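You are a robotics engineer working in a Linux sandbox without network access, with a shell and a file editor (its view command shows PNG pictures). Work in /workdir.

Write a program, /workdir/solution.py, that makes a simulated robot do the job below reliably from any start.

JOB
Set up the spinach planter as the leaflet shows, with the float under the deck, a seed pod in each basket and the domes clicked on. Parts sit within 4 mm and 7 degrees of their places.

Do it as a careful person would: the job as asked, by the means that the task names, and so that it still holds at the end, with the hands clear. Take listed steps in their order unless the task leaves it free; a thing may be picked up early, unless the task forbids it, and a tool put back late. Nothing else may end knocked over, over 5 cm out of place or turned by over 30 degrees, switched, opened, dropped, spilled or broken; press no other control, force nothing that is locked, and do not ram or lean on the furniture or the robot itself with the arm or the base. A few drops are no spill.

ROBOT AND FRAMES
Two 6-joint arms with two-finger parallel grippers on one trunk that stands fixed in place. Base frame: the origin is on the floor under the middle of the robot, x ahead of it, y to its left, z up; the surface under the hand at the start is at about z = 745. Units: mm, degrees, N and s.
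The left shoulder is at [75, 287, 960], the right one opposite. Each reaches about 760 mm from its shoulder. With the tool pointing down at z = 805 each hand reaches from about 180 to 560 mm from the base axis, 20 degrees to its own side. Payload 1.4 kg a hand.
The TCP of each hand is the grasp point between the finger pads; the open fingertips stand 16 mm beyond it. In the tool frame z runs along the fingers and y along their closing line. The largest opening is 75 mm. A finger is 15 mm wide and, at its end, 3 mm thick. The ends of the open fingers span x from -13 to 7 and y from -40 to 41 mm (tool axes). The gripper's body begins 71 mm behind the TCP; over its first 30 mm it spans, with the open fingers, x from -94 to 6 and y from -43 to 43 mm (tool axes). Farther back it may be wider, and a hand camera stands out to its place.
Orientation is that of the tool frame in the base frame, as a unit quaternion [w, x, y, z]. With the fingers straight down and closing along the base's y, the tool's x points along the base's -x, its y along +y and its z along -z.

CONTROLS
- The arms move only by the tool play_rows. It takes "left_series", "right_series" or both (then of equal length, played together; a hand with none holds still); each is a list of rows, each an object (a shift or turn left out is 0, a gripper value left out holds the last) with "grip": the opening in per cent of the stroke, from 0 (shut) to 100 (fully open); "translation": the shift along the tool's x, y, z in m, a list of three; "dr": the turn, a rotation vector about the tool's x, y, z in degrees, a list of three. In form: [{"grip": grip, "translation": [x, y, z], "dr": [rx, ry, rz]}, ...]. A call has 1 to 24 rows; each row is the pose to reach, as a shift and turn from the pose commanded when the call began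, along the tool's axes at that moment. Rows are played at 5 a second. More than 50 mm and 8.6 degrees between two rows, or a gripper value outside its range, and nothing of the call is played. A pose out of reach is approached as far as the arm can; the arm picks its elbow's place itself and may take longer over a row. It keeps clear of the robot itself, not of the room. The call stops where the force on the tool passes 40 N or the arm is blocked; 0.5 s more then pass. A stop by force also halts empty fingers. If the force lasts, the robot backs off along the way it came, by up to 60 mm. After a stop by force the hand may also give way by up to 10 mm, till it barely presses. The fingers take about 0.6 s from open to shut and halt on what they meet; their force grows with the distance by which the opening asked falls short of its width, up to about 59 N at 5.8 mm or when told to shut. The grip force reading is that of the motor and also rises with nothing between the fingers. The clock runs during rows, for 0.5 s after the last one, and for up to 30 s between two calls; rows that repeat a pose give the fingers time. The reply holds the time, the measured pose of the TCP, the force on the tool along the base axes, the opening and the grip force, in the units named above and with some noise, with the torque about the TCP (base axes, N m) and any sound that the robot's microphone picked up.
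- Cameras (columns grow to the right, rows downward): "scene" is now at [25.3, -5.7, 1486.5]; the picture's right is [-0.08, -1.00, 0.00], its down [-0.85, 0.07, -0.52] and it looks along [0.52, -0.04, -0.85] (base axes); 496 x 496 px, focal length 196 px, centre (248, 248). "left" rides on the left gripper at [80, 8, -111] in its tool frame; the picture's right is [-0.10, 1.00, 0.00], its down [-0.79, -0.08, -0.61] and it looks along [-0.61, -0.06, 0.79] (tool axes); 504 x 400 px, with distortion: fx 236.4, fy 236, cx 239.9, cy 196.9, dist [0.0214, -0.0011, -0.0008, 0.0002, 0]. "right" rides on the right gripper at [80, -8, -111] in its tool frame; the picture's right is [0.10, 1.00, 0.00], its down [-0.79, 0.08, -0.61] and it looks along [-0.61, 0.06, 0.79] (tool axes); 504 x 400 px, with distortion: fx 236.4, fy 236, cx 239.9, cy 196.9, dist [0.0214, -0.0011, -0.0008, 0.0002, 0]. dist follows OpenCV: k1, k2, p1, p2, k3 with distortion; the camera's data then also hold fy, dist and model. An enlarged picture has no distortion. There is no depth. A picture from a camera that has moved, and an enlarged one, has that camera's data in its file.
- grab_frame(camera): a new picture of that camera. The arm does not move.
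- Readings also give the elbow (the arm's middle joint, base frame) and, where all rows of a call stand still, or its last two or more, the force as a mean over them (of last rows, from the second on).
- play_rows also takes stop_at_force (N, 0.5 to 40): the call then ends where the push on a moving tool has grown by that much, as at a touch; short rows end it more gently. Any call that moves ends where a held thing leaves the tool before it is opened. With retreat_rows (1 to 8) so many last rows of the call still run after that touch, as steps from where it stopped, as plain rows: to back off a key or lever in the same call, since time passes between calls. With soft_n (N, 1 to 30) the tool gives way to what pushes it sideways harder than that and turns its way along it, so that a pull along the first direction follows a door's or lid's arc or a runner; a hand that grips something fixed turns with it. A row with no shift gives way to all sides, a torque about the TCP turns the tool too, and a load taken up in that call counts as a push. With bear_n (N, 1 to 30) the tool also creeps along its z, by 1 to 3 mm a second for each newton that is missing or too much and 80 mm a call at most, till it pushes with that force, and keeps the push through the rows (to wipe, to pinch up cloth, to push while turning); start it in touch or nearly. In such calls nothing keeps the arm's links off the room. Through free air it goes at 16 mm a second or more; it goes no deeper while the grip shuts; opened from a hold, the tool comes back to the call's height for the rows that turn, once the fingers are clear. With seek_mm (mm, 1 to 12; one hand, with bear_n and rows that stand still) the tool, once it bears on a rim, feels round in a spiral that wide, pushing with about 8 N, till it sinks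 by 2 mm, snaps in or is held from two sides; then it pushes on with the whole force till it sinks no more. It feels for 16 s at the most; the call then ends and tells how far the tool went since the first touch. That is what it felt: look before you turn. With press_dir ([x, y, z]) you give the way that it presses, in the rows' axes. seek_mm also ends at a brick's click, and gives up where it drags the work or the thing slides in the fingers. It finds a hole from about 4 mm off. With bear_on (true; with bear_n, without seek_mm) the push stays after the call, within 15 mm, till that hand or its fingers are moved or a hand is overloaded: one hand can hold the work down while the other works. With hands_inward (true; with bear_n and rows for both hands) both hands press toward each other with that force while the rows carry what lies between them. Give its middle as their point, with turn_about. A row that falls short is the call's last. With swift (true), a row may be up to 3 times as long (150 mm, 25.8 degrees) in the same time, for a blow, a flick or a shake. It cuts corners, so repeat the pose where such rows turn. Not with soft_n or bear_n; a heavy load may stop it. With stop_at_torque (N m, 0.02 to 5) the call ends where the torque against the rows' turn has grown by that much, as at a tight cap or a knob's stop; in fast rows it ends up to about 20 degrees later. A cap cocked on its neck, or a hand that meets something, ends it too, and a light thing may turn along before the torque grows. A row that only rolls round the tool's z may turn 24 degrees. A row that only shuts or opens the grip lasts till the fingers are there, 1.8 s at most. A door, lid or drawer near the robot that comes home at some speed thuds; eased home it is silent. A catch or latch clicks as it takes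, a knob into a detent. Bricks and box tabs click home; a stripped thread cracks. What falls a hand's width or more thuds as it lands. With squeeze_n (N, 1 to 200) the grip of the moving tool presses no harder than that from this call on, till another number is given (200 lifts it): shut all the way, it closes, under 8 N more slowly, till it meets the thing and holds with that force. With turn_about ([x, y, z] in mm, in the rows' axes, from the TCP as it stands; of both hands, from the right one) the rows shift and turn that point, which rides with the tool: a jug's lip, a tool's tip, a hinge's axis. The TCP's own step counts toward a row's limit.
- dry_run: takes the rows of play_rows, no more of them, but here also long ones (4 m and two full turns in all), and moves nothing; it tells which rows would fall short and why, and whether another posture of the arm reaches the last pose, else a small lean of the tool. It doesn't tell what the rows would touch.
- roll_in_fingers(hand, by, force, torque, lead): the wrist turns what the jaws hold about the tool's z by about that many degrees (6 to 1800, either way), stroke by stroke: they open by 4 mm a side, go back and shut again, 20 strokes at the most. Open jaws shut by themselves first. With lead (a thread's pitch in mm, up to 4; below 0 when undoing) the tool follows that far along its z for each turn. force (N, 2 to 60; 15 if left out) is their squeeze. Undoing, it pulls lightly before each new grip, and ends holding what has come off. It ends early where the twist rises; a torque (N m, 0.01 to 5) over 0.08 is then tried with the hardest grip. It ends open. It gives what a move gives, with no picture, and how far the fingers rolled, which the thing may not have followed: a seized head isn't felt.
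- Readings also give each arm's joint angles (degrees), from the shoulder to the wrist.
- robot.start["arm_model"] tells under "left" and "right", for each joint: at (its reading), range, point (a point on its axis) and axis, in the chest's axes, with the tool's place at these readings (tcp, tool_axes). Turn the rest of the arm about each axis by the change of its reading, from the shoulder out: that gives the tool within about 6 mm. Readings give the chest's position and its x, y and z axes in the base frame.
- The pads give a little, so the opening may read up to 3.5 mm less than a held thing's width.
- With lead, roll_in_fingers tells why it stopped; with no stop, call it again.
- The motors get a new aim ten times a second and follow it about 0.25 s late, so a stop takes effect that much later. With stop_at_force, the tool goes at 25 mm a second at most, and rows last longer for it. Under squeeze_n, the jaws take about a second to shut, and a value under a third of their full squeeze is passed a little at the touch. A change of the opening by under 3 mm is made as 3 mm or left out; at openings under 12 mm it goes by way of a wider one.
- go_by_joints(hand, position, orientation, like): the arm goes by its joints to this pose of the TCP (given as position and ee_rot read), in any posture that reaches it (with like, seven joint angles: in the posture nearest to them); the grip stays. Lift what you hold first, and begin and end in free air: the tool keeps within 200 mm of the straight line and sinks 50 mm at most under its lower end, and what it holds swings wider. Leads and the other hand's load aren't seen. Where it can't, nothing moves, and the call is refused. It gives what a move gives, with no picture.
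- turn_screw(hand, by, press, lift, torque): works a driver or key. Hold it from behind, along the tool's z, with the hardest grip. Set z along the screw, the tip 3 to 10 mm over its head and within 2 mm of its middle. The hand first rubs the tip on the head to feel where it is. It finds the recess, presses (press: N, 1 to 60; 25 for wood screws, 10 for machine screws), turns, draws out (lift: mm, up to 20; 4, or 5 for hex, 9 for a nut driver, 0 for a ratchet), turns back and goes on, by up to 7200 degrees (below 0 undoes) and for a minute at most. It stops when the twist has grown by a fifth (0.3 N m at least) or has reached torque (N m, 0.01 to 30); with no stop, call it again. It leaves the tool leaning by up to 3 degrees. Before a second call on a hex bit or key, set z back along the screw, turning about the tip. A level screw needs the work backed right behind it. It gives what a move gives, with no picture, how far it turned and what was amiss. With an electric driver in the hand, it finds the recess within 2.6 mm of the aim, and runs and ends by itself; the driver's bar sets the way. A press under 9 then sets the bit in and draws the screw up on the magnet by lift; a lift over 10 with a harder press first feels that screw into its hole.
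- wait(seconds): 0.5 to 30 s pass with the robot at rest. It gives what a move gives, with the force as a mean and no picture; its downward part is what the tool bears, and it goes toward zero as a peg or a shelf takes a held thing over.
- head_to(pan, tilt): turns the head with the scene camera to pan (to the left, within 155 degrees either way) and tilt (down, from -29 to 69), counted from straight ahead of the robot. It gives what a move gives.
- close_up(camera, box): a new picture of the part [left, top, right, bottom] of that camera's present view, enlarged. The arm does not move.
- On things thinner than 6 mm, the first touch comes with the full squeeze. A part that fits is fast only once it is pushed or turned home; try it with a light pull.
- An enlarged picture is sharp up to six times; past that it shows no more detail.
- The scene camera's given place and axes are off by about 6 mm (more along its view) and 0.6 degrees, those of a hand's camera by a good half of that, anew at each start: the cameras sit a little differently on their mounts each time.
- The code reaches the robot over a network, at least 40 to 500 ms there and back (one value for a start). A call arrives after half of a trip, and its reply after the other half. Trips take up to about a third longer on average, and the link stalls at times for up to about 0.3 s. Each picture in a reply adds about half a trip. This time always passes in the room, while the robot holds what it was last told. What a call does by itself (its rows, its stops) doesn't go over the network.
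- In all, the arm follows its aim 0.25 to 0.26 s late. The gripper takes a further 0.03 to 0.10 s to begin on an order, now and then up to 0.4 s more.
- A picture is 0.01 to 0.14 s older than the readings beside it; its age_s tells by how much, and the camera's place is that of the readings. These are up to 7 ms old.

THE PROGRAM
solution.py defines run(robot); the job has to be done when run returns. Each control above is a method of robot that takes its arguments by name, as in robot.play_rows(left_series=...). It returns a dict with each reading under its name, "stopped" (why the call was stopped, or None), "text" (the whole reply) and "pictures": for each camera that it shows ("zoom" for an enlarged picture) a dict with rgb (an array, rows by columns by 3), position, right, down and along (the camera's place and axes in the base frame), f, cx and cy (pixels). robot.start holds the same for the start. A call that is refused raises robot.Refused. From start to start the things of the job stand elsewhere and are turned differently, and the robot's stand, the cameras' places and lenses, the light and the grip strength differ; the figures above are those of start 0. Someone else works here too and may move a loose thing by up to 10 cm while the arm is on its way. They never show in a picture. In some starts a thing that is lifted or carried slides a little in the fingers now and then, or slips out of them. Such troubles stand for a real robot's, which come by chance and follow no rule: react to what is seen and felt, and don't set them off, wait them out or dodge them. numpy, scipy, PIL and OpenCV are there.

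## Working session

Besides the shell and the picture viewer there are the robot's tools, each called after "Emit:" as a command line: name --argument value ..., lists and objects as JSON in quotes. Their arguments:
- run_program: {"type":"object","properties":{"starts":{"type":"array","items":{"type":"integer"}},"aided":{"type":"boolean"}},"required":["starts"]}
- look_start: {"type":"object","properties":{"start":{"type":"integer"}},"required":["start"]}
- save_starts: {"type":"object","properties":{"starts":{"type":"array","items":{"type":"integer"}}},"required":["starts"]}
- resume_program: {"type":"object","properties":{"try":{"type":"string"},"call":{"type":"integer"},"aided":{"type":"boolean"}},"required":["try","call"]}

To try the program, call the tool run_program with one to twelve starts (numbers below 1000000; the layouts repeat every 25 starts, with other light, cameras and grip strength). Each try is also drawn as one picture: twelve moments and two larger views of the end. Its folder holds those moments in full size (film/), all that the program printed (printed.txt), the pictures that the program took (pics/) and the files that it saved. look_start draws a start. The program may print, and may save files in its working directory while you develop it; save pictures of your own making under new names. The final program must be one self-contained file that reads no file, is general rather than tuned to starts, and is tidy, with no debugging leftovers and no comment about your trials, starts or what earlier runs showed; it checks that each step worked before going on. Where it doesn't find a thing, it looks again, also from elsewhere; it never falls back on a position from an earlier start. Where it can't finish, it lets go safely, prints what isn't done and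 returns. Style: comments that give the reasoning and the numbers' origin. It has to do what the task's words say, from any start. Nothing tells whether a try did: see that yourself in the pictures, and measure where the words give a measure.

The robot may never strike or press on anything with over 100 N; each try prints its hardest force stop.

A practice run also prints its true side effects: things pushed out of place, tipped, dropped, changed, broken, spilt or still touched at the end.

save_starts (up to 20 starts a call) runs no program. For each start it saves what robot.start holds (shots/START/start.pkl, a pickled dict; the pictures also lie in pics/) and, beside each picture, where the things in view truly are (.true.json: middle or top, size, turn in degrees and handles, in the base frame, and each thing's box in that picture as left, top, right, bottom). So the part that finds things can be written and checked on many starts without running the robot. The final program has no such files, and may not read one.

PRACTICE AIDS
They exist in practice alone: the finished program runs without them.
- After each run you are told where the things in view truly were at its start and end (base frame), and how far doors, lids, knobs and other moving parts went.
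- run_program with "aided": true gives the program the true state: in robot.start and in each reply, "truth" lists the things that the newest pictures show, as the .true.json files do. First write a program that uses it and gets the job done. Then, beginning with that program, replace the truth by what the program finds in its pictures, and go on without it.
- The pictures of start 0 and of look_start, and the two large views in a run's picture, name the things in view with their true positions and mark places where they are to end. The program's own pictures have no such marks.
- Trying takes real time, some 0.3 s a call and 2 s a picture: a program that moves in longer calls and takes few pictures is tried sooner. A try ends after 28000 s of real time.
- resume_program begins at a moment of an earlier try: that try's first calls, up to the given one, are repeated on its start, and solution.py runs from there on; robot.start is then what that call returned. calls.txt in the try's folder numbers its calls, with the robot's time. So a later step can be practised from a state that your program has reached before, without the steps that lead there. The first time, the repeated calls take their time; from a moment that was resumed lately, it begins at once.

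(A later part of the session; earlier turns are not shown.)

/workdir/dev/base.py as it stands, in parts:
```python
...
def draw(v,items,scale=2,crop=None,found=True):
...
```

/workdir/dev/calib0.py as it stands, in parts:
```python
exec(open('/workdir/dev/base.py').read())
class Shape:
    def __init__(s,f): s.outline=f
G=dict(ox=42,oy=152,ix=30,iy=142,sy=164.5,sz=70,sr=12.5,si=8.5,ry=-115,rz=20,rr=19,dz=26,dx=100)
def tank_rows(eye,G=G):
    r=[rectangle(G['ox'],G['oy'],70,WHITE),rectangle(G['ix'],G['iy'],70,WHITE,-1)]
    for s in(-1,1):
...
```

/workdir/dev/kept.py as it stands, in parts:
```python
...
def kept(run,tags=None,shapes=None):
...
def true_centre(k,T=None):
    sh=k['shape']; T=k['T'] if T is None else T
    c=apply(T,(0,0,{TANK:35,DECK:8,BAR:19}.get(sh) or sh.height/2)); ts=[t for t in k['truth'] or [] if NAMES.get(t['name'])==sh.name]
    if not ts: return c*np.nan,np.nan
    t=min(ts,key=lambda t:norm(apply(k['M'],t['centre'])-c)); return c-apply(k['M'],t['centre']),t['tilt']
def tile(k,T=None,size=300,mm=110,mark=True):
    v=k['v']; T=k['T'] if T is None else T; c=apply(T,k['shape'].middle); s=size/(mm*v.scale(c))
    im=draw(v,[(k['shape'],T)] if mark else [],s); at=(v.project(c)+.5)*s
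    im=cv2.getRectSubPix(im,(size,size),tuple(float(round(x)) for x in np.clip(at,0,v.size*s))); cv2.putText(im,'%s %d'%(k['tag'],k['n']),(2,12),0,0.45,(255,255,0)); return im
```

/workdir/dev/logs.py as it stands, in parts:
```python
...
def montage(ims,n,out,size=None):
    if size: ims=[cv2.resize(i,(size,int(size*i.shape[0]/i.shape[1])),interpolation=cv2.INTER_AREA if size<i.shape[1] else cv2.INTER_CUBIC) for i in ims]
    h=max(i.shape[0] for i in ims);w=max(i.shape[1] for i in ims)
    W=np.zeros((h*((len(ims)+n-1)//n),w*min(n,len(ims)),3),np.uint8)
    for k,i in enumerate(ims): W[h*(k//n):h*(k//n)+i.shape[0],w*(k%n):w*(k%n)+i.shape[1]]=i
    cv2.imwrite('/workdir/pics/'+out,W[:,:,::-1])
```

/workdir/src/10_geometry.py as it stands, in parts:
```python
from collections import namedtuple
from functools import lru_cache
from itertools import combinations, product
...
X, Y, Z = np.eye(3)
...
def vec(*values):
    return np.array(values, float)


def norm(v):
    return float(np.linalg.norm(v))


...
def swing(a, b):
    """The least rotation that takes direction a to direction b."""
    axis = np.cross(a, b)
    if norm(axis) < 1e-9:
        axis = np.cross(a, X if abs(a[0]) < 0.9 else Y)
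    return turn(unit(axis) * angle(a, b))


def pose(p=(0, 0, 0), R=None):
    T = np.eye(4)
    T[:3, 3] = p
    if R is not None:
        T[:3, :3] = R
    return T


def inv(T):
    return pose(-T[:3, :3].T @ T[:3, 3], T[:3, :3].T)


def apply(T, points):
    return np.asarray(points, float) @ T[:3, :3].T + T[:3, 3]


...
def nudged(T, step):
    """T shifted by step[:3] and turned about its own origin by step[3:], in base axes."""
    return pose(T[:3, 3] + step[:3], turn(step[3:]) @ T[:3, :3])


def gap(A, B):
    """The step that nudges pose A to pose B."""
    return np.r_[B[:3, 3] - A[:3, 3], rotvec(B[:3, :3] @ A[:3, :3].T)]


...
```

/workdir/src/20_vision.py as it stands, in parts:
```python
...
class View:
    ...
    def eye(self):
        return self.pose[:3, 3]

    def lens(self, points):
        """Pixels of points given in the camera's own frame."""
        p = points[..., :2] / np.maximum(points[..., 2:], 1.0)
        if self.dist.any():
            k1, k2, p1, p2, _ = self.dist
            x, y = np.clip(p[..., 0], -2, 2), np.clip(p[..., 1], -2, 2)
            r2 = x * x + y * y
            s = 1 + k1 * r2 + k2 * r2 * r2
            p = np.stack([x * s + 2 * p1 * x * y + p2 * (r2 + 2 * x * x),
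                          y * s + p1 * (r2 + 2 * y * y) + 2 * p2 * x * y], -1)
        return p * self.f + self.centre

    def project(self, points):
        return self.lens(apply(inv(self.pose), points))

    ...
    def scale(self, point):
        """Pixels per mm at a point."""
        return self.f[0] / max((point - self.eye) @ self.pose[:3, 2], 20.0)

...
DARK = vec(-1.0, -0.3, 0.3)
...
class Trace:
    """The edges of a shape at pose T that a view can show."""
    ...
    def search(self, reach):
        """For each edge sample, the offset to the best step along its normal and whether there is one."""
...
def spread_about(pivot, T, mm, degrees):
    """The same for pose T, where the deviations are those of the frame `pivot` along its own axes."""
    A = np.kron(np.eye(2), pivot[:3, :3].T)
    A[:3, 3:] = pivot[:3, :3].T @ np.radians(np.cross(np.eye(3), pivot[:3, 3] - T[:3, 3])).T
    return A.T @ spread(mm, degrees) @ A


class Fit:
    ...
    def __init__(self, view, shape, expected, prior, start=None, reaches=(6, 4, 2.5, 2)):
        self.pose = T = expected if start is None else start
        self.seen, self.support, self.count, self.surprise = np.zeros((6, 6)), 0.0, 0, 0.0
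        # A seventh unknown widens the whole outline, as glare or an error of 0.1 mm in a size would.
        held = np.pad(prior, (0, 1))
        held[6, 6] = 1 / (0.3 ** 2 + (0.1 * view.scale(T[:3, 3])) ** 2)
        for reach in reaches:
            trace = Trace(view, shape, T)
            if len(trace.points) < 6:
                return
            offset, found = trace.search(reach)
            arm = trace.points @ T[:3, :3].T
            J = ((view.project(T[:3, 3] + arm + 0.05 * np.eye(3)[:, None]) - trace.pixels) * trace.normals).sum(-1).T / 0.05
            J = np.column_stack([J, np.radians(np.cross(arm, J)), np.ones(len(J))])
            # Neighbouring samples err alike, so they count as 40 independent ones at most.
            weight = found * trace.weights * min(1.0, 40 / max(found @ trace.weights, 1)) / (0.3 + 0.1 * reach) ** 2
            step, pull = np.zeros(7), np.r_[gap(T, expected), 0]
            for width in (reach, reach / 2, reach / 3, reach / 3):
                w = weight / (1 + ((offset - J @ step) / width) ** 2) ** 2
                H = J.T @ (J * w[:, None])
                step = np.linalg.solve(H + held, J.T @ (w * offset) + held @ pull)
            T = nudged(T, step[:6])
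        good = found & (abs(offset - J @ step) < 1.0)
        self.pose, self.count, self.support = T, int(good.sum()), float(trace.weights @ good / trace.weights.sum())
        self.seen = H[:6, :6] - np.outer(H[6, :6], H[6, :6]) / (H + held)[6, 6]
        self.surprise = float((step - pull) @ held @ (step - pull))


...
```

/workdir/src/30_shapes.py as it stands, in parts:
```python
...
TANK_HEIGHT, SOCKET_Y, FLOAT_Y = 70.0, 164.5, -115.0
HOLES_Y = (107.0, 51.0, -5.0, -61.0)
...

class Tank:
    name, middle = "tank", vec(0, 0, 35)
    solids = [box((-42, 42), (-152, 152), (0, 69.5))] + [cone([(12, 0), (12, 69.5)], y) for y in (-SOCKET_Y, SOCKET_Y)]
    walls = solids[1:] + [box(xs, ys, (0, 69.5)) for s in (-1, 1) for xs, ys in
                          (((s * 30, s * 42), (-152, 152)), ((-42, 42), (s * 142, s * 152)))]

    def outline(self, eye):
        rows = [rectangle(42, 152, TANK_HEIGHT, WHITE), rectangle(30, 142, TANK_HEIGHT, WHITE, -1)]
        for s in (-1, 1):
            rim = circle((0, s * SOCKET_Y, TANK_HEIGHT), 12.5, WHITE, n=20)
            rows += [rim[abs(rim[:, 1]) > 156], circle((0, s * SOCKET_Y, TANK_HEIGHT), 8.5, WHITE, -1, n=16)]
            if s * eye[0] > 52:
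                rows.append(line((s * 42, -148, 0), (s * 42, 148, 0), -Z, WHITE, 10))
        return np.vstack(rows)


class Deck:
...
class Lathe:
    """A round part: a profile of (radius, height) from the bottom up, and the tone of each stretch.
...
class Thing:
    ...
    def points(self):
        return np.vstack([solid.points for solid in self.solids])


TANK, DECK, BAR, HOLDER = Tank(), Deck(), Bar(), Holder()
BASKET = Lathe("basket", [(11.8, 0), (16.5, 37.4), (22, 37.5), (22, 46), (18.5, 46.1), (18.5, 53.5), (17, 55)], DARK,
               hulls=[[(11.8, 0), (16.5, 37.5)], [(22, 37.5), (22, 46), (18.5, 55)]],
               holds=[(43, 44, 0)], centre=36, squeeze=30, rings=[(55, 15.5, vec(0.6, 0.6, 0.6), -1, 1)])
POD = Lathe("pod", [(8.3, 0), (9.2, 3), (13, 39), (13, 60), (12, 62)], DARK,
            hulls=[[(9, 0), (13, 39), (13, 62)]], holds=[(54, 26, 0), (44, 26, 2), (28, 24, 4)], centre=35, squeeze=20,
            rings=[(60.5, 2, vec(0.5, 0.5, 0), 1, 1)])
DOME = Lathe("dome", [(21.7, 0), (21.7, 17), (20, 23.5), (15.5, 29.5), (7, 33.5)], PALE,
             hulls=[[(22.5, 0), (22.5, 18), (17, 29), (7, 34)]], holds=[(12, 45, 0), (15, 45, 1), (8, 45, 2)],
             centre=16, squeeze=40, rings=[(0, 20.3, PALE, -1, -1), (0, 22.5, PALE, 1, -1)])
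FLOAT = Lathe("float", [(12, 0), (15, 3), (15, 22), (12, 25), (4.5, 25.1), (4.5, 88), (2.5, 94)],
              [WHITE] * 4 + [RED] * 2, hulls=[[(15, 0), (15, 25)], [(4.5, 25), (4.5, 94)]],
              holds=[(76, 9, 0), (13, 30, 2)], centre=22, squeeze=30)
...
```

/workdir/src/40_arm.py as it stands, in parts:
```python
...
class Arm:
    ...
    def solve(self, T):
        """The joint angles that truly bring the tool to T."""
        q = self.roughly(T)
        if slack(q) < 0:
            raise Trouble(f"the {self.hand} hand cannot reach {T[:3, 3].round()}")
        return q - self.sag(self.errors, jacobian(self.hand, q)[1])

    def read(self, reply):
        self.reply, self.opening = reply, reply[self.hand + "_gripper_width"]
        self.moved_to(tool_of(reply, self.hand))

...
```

View /workdir/pics/m.png

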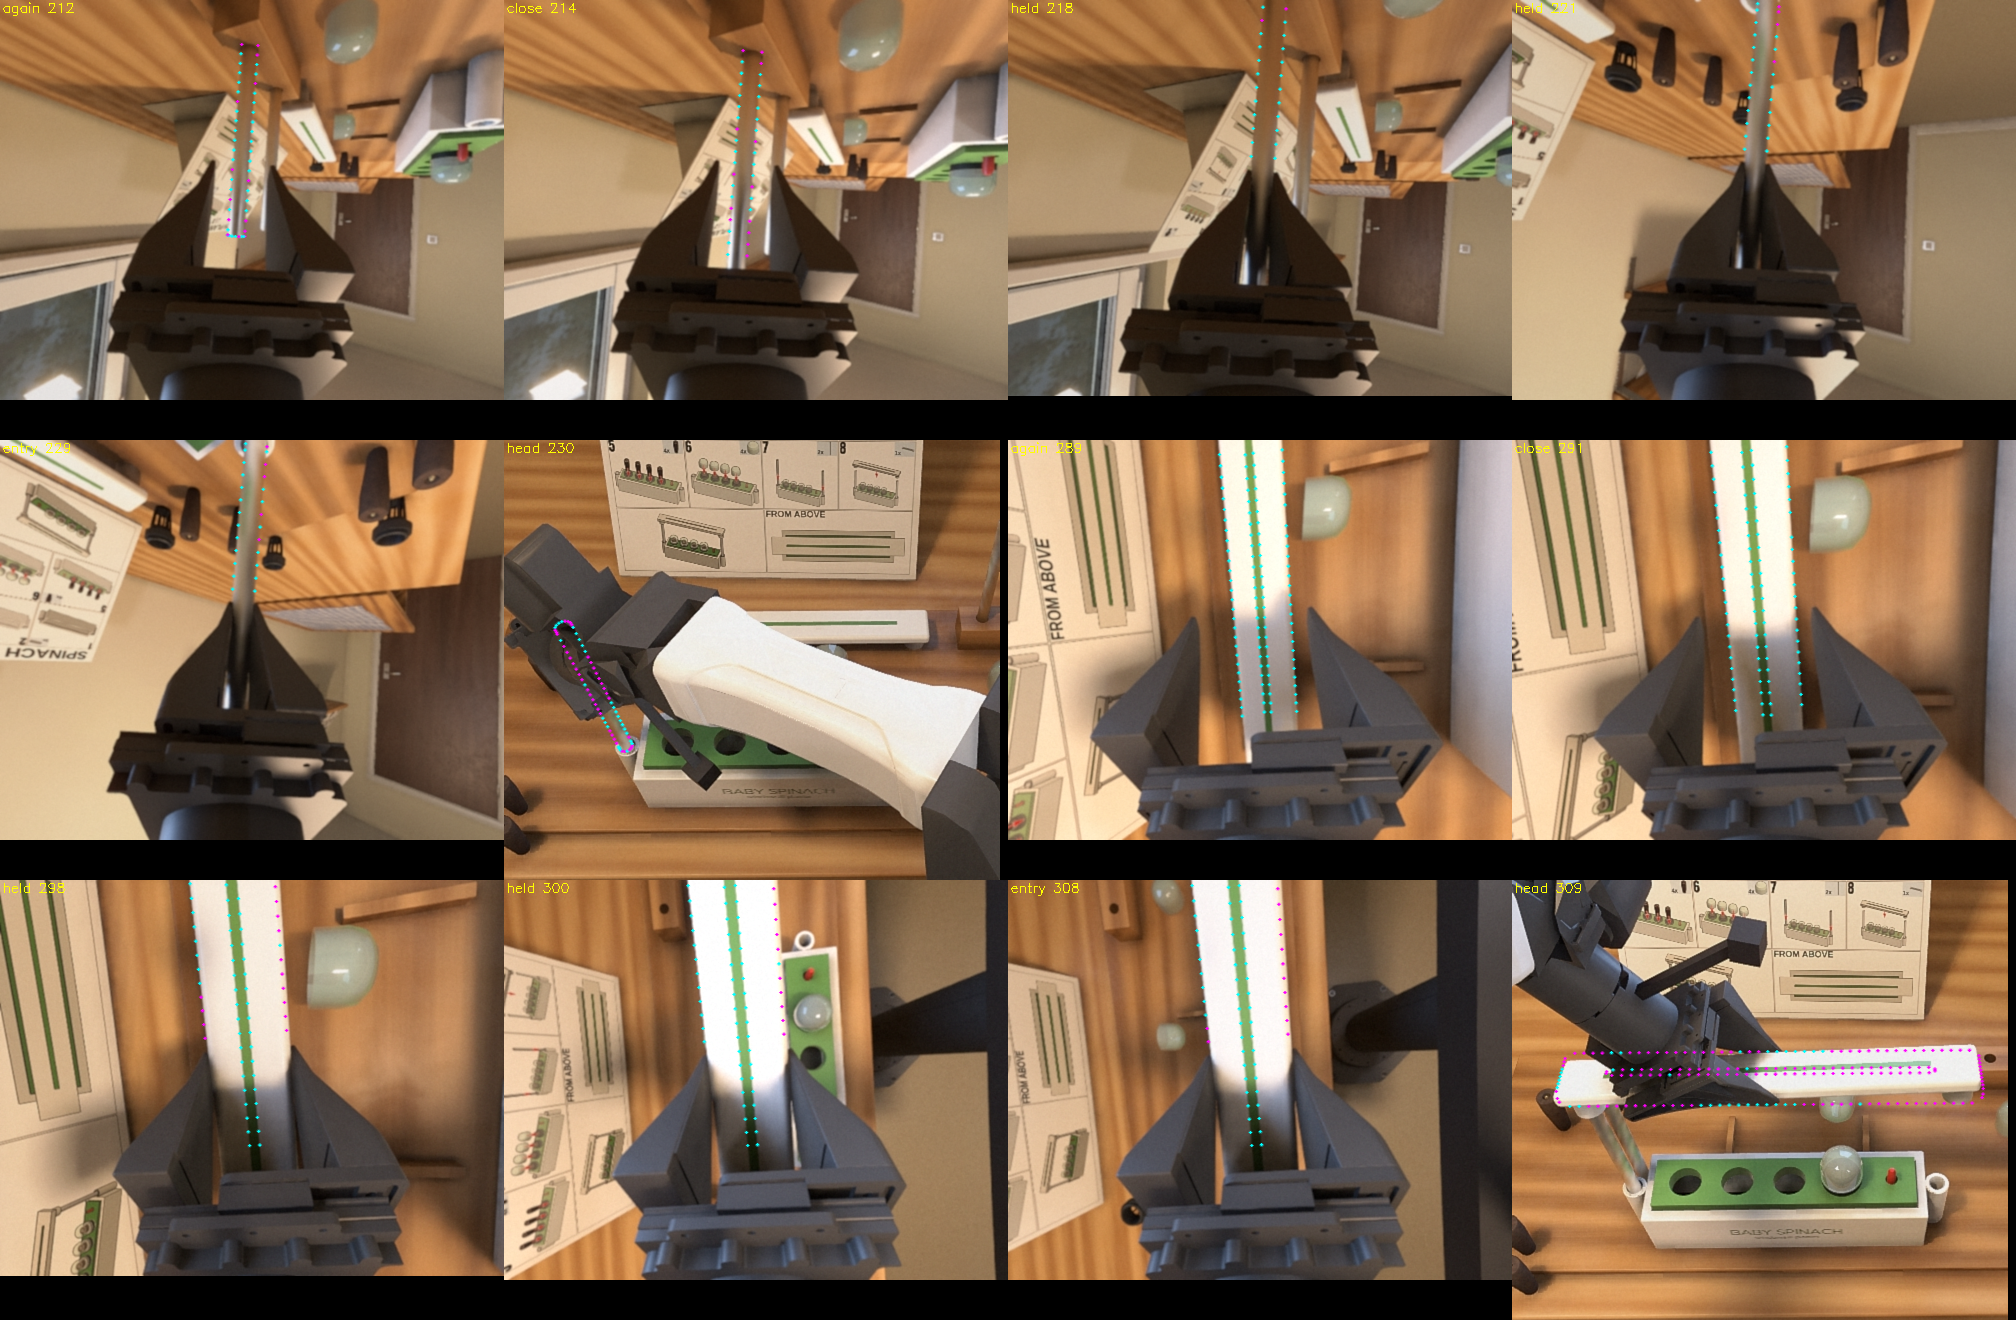

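```bash
cd /workdir && cat > /tmp/a.py <<'E'
exec(open('/workdir/dev/kept.py').read())
ims=[]
for run in ('013_start3','013_start10','013_start9'):
    for k in kept(run,['again','close','held','placed'],['basket'])[:5]:
        ims.append(tile(k,size=390,mm=90))
montage(ims,5,'m.png')
E
python3 /tmp/a.py
```

```text
(no output)
```

View /workdir/pics/m.png

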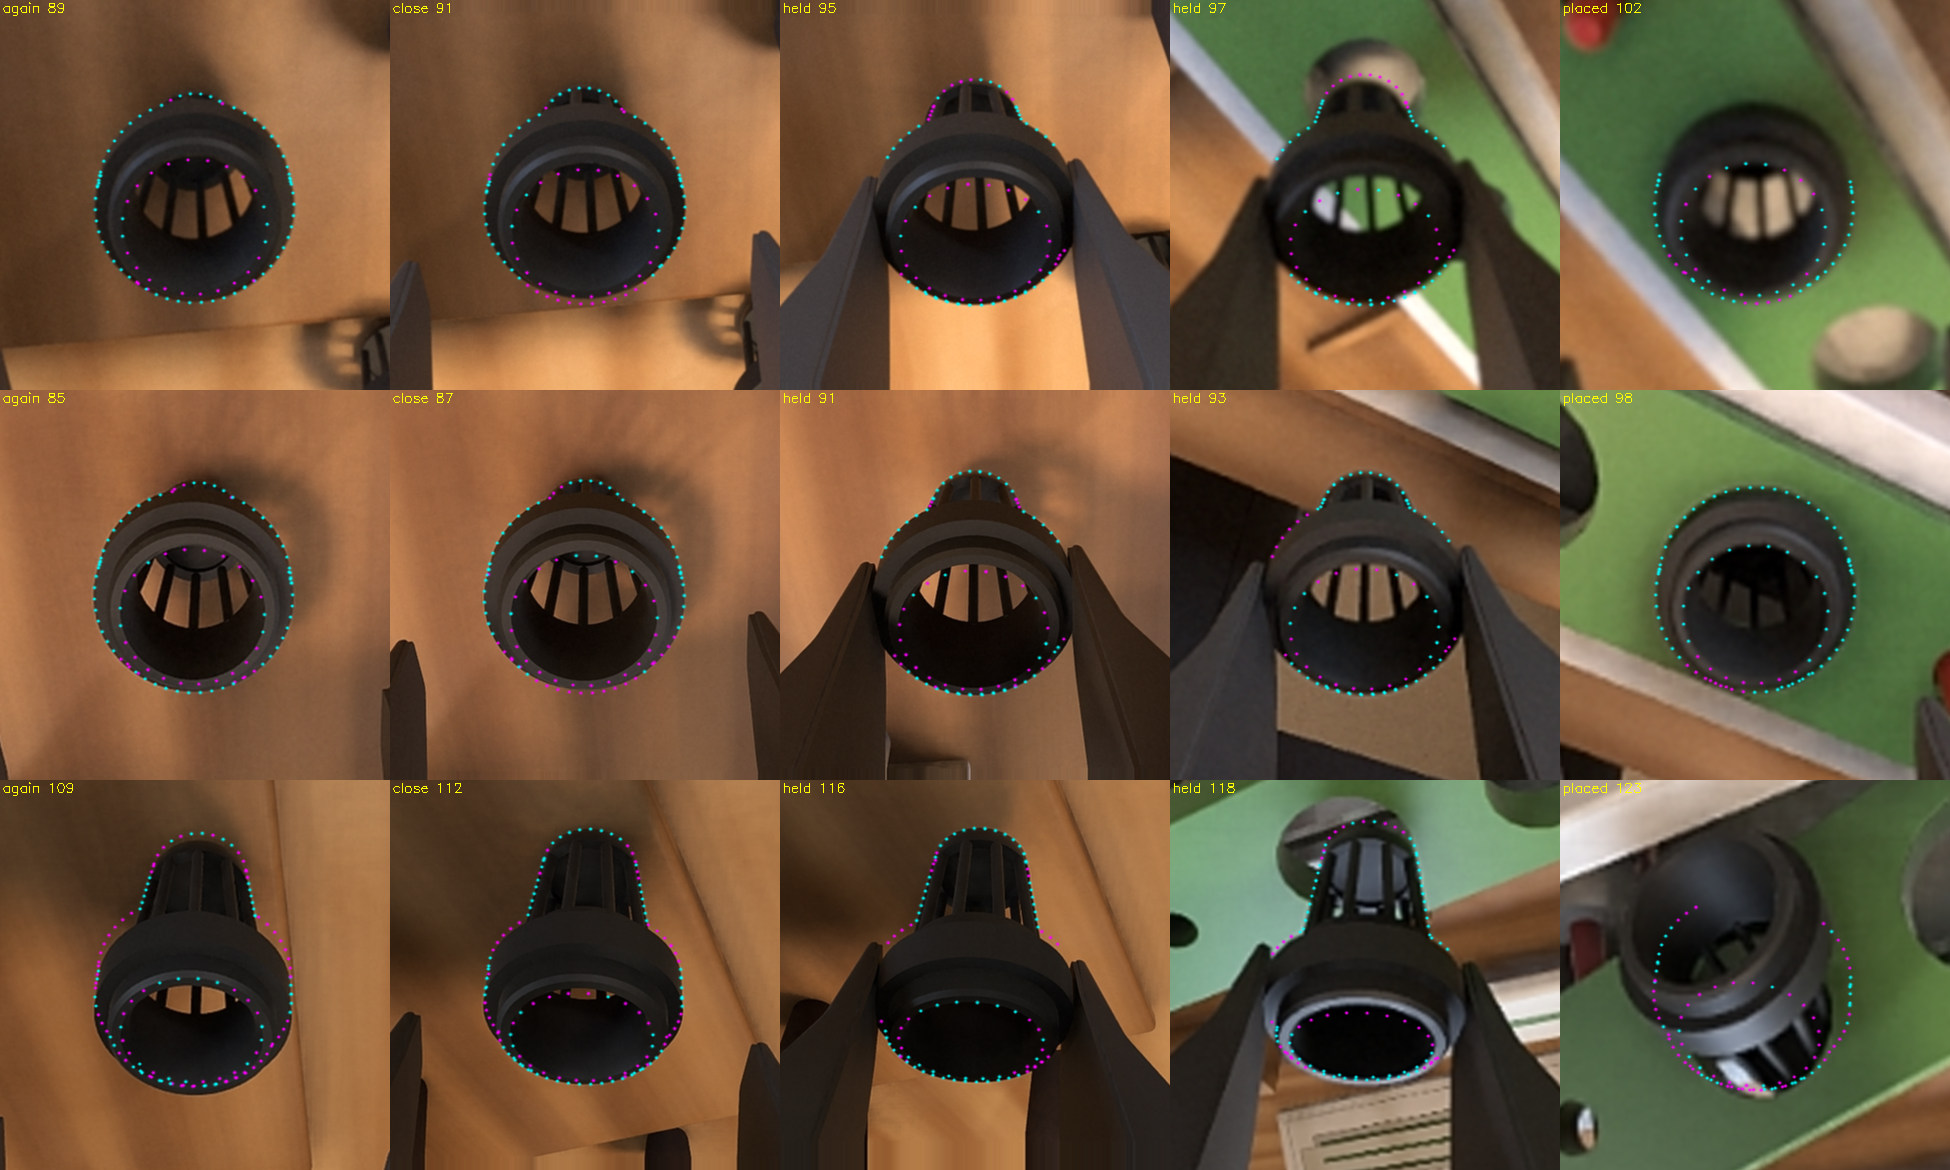

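```bash
cd /workdir && cat > dev/shapefit.py <<'E'
exec(open('/workdir/dev/kept.py').read())
import os
RUNS=sorted(d for d in os.listdir('/workdir/runs') if d>='012')
def data(name,tags):
    out=[]
    for run in RUNS:
        for k in kept(run,tags,[name]):
            e,tilt=true_centre(k)
            if norm(e)<8 and tilt in (0,180):
                sh=k['shape']; h={TANK:35,DECK:8,BAR:19}.get(sh) or sh.height/2
                c=apply(k['T'],h*Z)-e; R=swing(k['T'][:3,2],Z*np.sign(k['T'][2,2]))@k['T'][:3,:3]
                k['true']=pose(c-R@(h*Z),R); k['h']=h
                if k['tag']=='held': k['v'].blockers=[]
                out.append(k)
    return out
def bundle(K,make,p,disp,sig,its=6,pose_sig=(1.0,0.7)):
    """disp(points(n,3),p)->(n,3,m) derivative of the edge points"""
    p=np.array(p,float); p0=p.copy()
    for k in K: k['est']=k['true'].copy()
    for it in range(its):
        sh=make(p); H=np.diag(1/np.array(sig,float)**2); g=H@(p0-p); keepers=[]; sup=[]
        for k in K:
            v=k['v']; T=k['est']; t=Trace(v,sh,T)
            if len(t.points)<10: continue
            sc=v.scale(apply(T,sh.middle)); reach=float(np.clip(sc*(3,2,1.5,1,1,1,1,1)[it],2,14))
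            off,found=t.search(reach); arm=t.points@T[:3,:3].T
            J=((v.project(T[:3,3]+arm+0.05*np.eye(3)[:,None])-t.pixels)*t.normals).sum(-1).T/0.05
            D=np.einsum('ni,ij,njm->nm',J,T[:3,:3],disp(t.points,p))
            A=np.column_stack([J,np.radians(np.cross(arm,J)),np.ones(len(J))])
            w=found*t.weights*min(1,40/max(found.sum(),1))/(0.25*sc+0.2)**2/(1+(off/(reach/2))**2)**2
            P=np.pad(spread_about(pose(apply(T,k['h']*Z)),T,*pose_sig),(0,1)); P[6,6]=1/0.3**2
            Haa=A.T@(A*w[:,None])+P; ga=A.T@(w*off)+P@np.r_[gap(T,k['true']),0]; Had=A.T@(D*w[:,None])
            S=np.linalg.solve(Haa,np.column_stack([Had,ga]))
            H+=D.T@(D*w[:,None])-Had.T@S[:,:-1]; g+=D.T@(w*off)-Had.T@S[:,-1]; keepers.append((k,S)); sup.append((found&(abs(off)<1)).mean())
        d=np.linalg.solve(H,g); p+=d
        for k,S in keepers: k['est']=nudged(k['est'],(S[:,-1]-S[:,:-1]@d)[:6])
    print('n',len(K),'support',np.mean(sup).round(2)); print('p  ',p); print('sd ',np.sqrt(np.diag(np.linalg.inv(H))))
    for tag in sorted({k['tag'] for k in K}):
        E=np.array([apply(k['est'],k['h']*Z)-apply(k['true'],k['h']*Z) for k in K if k['tag']==tag]); print(tag,len(E),E.mean(0),E.std(0))
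    return p
def lathe_fit(base,K,profile,rings,p,sig,**kw):
    """profile(p)->[(r,z)], rings(p)->[(z,r,tone,side,up)]"""
    make=lambda p: Lathe(base.name,profile(p),base.tones[:1] if len(profile(p))!=len(base.r) else base.tones,[[(1,0),(1,1)]],[],base.middle[2],0,rings(p))
    def verts(p): return np.array(list(profile(p))+[(r[1],r[0]) for r in rings(p)],float)
    def disp(P,p):
        V=verts(p); n=len(profile(p)); dV=np.stack([(verts(p+0.01*e)-V)/0.01 for e in np.eye(len(p))],-1)
        rz=np.column_stack([np.hypot(P[:,0],P[:,1]),P[:,2]]); a=np.r_[np.arange(n-1),np.arange(n,len(V))]; b=np.r_[np.arange(1,n),np.arange(n,len(V))]
        d=V[b]-V[a]; f=np.clip(((rz[:,None]-V[a])*d).sum(-1)/np.maximum((d*d).sum(-1),1e-9),0,1)
        s=np.linalg.norm(rz[:,None]-V[a]-f[...,None]*d,axis=-1).argmin(1); f=f[np.arange(len(P)),s][:,None,None]
        m=dV[a[s]]*(1-f)+dV[b[s]]*f; out=P*(1,1,0)/rz[:,:1]
        return out[:,:,None]*m[:,:1]+Z[None,:,None]*m[:,1:]
    p=bundle(K,make,p,disp,sig,**kw); return p,make(p)
def show(K,sh,name,mm=80,n=15):
    ims=[]
    for k in K[::max(1,len(K)//n)][:n]: k=dict(k,shape=sh); ims.append(tile(k,k['est'],size=390,mm=mm))
    montage(ims,5,name)
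E
cat > /tmp/a.py <<'E'
exec(open('/workdir/dev/shapefit.py').read())
K=data('basket',['again','close','held'])
p,sh=lathe_fit(BASKET,K,lambda p:[(p[0],0),(p[1],p[2]-.1),(p[3],p[2]),(p[3],p[4]),(p[5],p[4]+.1),(p[5],p[6]),(p[7],55)],lambda p:[(55,p[8],vec(.6,.6,.6),-1,1)],
  [11.8,16.5,40.5,22,49,18.5,53.5,17,15.5],[1,1,2,.5,2,1,1,1,1])
show(K,sh,'m.png')
K=data('pod',['again','close','held'])
p,sh=lathe_fit(POD,K,lambda p:[(p[0],0),(p[1],3),(p[2],p[3]),(p[2],p[4]),(p[5],62)],lambda p:[(p[6],p[7],vec(.5,.5,0),1,1)],
  [8.3,9.2,13,39,60,12,60.5,2],[1,1,.5,3,1,1,2,1])
K=data('float',['again','close','held'])
p,sh=lathe_fit(FLOAT,K,lambda p:[(p[0],0),(p[1],3),(p[1],p[2]),(p[3],p[4]),(p[5],p[4]+.1),(p[5],p[6]),(p[7],94)],lambda p:[],
  [12,15,22,12,25,4.5,88,2.5],[1,.5,1,1,1,.5,2,1])
K=data('dome',['again','close','held'])
p,sh=lathe_fit(DOME,K,lambda p:[(p[0],0),(p[1],17),(p[2],23.5),(p[3],29.5),(p[4],p[5])],lambda p:DOME.rings,
  [21.7,21.7,20,15.5,7,33.5],[1,1,1,1,1,1])
show(K,sh,'m2.png',n=10)
E
python3 /tmp/a.py
```

```text
n 25 support 0.83
p   [11.73 17.38 39.84 21.92 49.2  18.29 54.65 18.   15.49]
sd  [0.09 0.19 0.18 0.04 0.13 0.21 0.27 0.09 0.04]
again 11 [-0.52  1.68  0.4 ] [0.8  0.64 0.71]
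close 4 [-0.49  1.25  0.3 ] [1.2  1.23 0.44]
held 10 [-0.52  1.21  0.41] [0.82 1.03 0.87]
n 28 support 0.89
p   [ 8.22  8.94 12.82 40.53 62.   12.8  61.34  1.92]
sd  [0.09 0.05 0.03 0.31 0.1  0.03 0.14 0.04]
again 15 [-0.32  0.57  0.4 ] [0.81 1.12 0.6 ]
close 12 [-0.54  0.51  0.38] [0.84 0.65 0.79]
held 1 [0.47 1.66 0.6 ] [0. 0. 0.]
n 16 support 0.88
p   [12.   15.06 21.99 12.   25.    4.43 90.59  3.04]
sd  [1.   0.05 0.23 1.   1.   0.04 0.42 0.17]
again 5 [-0.75 -1.43 -0.08] [0.76 0.71 0.28]
close 3 [-0.71 -1.06 -0.04] [0.85 0.51 0.28]
held 8 [-0.29 -0.5   0.06] [1.01 0.7  0.4 ]
n 15 support 0.56
p   [21.39 21.87 21.17 17.5   7.   33.5 ]
sd  [0.07 0.06 0.06 0.11 1.   1.  ]
again 6 [-0.68 -0.51  0.08] [0.44 0.45 0.59]
close 6 [-0.62 -0.66  0.22] [0.4  0.46 0.64]
held 3 [-0.52 -0.35  0.24] [0.91 1.24 0.49]
```

View /workdir/pics/m2.png

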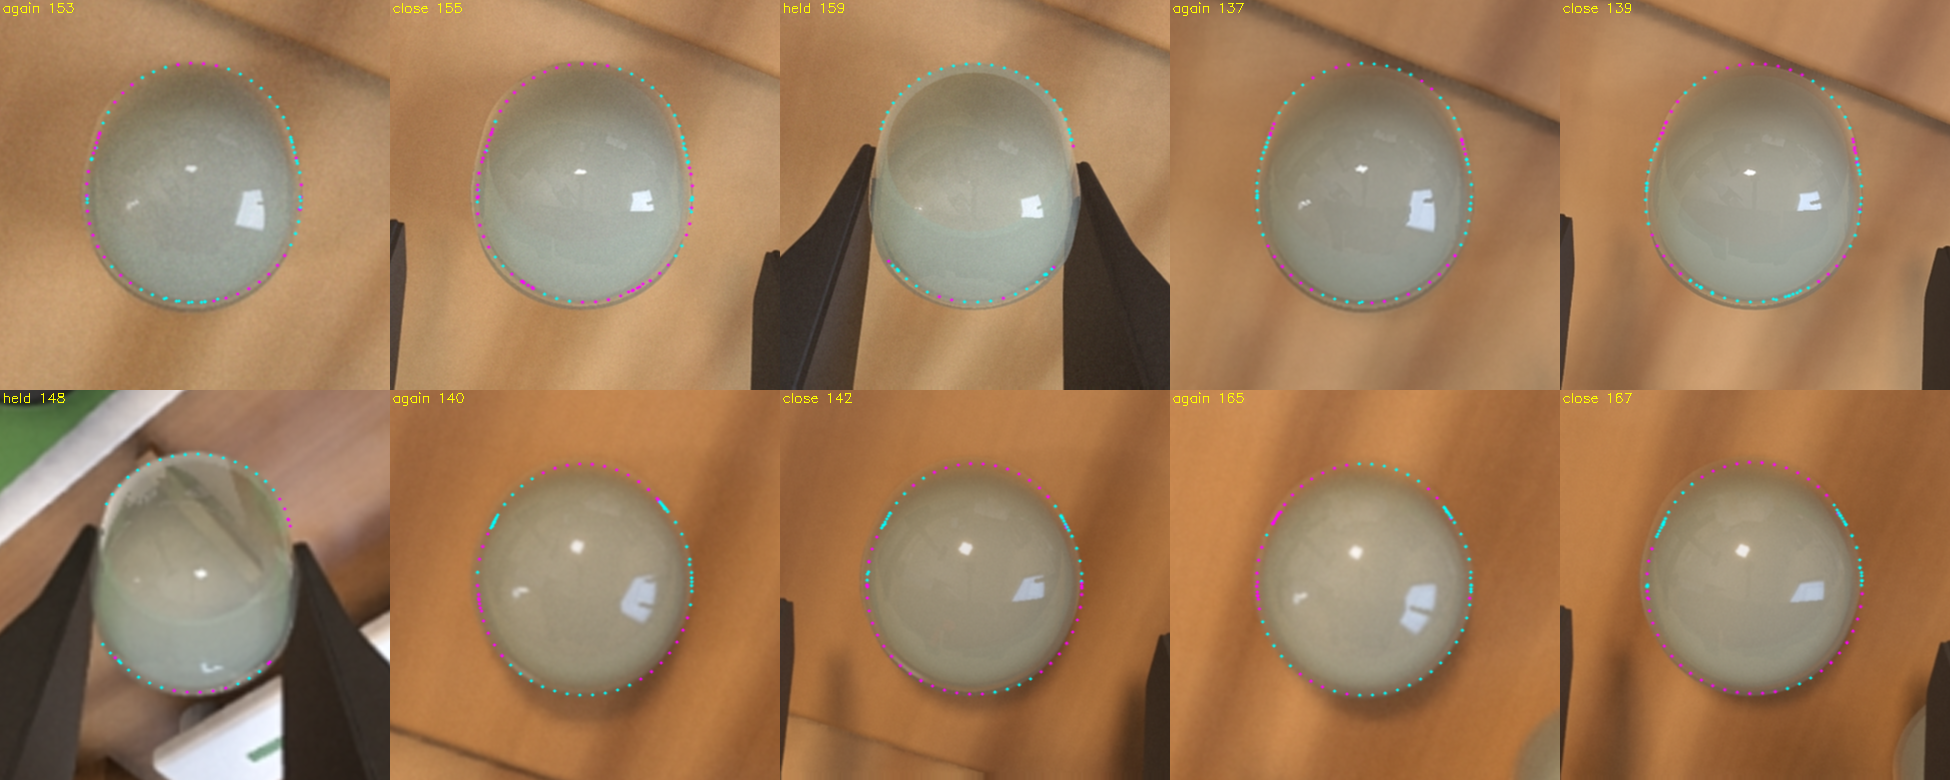

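```bash
cd /workdir && python3 - <<'E'
import re
s=open('src/20_vision.py').read()
s=s.replace('''    def lens(self, points):''','''    def coarse(self, point, grain):
        """The same view, shrunk if need be so that a pixel is at least `grain` mm at a point."""
        shrink = int(4 * grain * self.scale(point)) / 4
        if shrink <= 1:
            return self
        view = copy(self)
        view.size = np.round(self.size / shrink)
        view.f, view.centre = self.f * view.size / self.size, (self.centre + 0.5) * view.size / self.size - 0.5
        view.smooth = cv2.GaussianBlur(cv2.resize(self.smooth, view.size.astype(int), interpolation=cv2.INTER_AREA), (0, 0), 0.6)
        return view

    def lens(self, points):''')
s=s.replace('''        self.pose = T = expected if start is None else start
''','''        self.pose = T = expected if start is None else start
        view = view.coarse(T[:3, 3], shape.grain)
''')
open('src/20_vision.py','w').write(s)
s=open('src/10_geometry.py').read()
s=s.replace('from functools','from copy import copy\nfrom functools')
open('src/10_geometry.py','w').write(s)
s=open('src/30_shapes.py').read()
s=s.replace('class Tank:','''class Shape:
    grain = 0.6  # mm: finer detail, such as a bevel, is not in the outlines


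class Tank(Shape):''')
for n in ('Deck','Bar','Holder','Lathe','Group'): s=s.replace('class %s:'%n,'class %s(Shape):'%n)
s=s.replace('''[(11.8, 0), (16.5, 37.4), (22, 37.5), (22, 46), (18.5, 46.1), (18.5, 53.5), (17, 55)], DARK,
               hulls=[[(11.8, 0), (16.5, 37.5)], [(22, 37.5), (22, 46), (18.5, 55)]],
               holds=[(43, 44, 0)]''','''[(11.7, 0), (17.2, 39.9), (22, 40), (22, 49.3), (18.2, 49.4), (18.2, 55)], DARK,
               hulls=[[(11.7, 0), (17.2, 40)], [(22, 40), (22, 49.3), (18.2, 55)]],
               holds=[(47, 44, 0)]''')
s=s.replace('[(8.3, 0), (9.2, 3), (13, 39), (13, 60), (12, 62)]','[(8.2, 0), (9, 3), (12.9, 40.5), (12.9, 62)]').replace('rings=[(60.5, 2,','rings=[(61.3, 2,')
s=s.replace('(4.5, 88), (2.5, 94)]','(4.5, 90.5), (3, 94)]')
s=s.replace('''FLOAT = Lathe''','''DOME.grain = 1.4  # its clear wall shows as two outlines, 1.7 mm apart, which have to merge
FLOAT = Lathe''')
open('src/30_shapes.py','w').write(s)
s=open('dev/shapefit.py').read()
s=s.replace("v=k['v']; T=k['est']; t=","T=k['est']; v=k['v'].coarse(T[:3,3],GRAIN[0]); t=").replace("def data(","GRAIN=[0.6]\ndef data(")
open('dev/shapefit.py','w').write(s)
E
cat > /tmp/a.py <<'E'
exec(open('/workdir/dev/shapefit.py').read())
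K=data('dome',['again','close','held']); GRAIN[0]=1.4
p,sh=lathe_fit(DOME,K,lambda p:[(p[0],0),(p[1],17),(p[2],23.5),(p[3],29.5),(p[4],p[5])],lambda p:DOME.rings,
  [21.7,21.7,20,15.5,7,33.5],[1,1,1,1,1,1])
GRAIN[0]=0.6
class D(Deck):
    def __init__(s,p): s.p=p
    def outline(s,eye):
        r=Deck.outline(s,eye); r[:,:3]+=disp(r[:,:3],s.p)@s.p; return r
def disp(P,p):
    x,y,z=P.T; D=np.zeros((len(P),3,len(p))); side=abs(x)>27.4; end=abs(y)>139.9; top=z>8
    D[side&top,0,0]=np.sign(x[side&top]); D[side&~top,0,1]=np.sign(x[side&~top]); D[end,1,2]=np.sign(y[end])
    for i,c in enumerate(HOLES_Y+(FLOAT_Y,)):
        m=~side&~end&(np.hypot(x,y-c)<22); d=(P[m]-(0,c,0))*(1,1,0); D[m,:,3+(i==4)]=d/np.linalg.norm(d,axis=1,keepdims=True); D[m,1,5+i]=1
    D[~top,2,10]=1
    return D
K=data('deck',['again','close','held','placed'])
print('width top, width bottom, length, hole r, small r, ys..., bottom z')
p=bundle(K,D,np.zeros(11),disp,[1]*11)
ims=[cv2.resize(draw(k['v'],[(D(p),k['est'])],2),None,fx=.65,fy=.65,interpolation=cv2.INTER_AREA) for k in K[::3][:6]]
montage(ims,3,'m.png')
E
python3 /tmp/a.py
```

```text
n 15 support 0.98
p   [20.26 21.23 20.97 18.31  7.   33.5 ]
sd  [0.13 0.12 0.11 0.15 1.   1.  ]
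again 6 [-0.89 -0.66  0.02] [0.4  0.52 0.14]
close 6 [-1.13 -0.54  0.09] [0.68 0.48 0.21]
held 3 [-1.09  0.32 -0.09] [0.64 0.88 0.42]
width top, width bottom, length, hole r, small r, ys..., bottom z
n 22 support 0.91
p   [ 0.34  0.    0.9   0.11  0.    1.34  0.62  0.16 -0.37 -0.67  0.  ]
sd  [0.05 1.   0.36 0.04 0.21 0.27 0.19 0.18 0.19 0.39 1.  ]
again 6 [ 0.32 -0.09 -0.51] [1.15 1.19 0.53]
close 4 [ 0.04  0.79 -0.12] [1.01 1.23 0.45]
held 8 [0.26 0.21 0.86] [0.81 0.62 0.56]
placed 4 [ 0.14 -0.09  0.96] [0.7  0.44 0.57]
```

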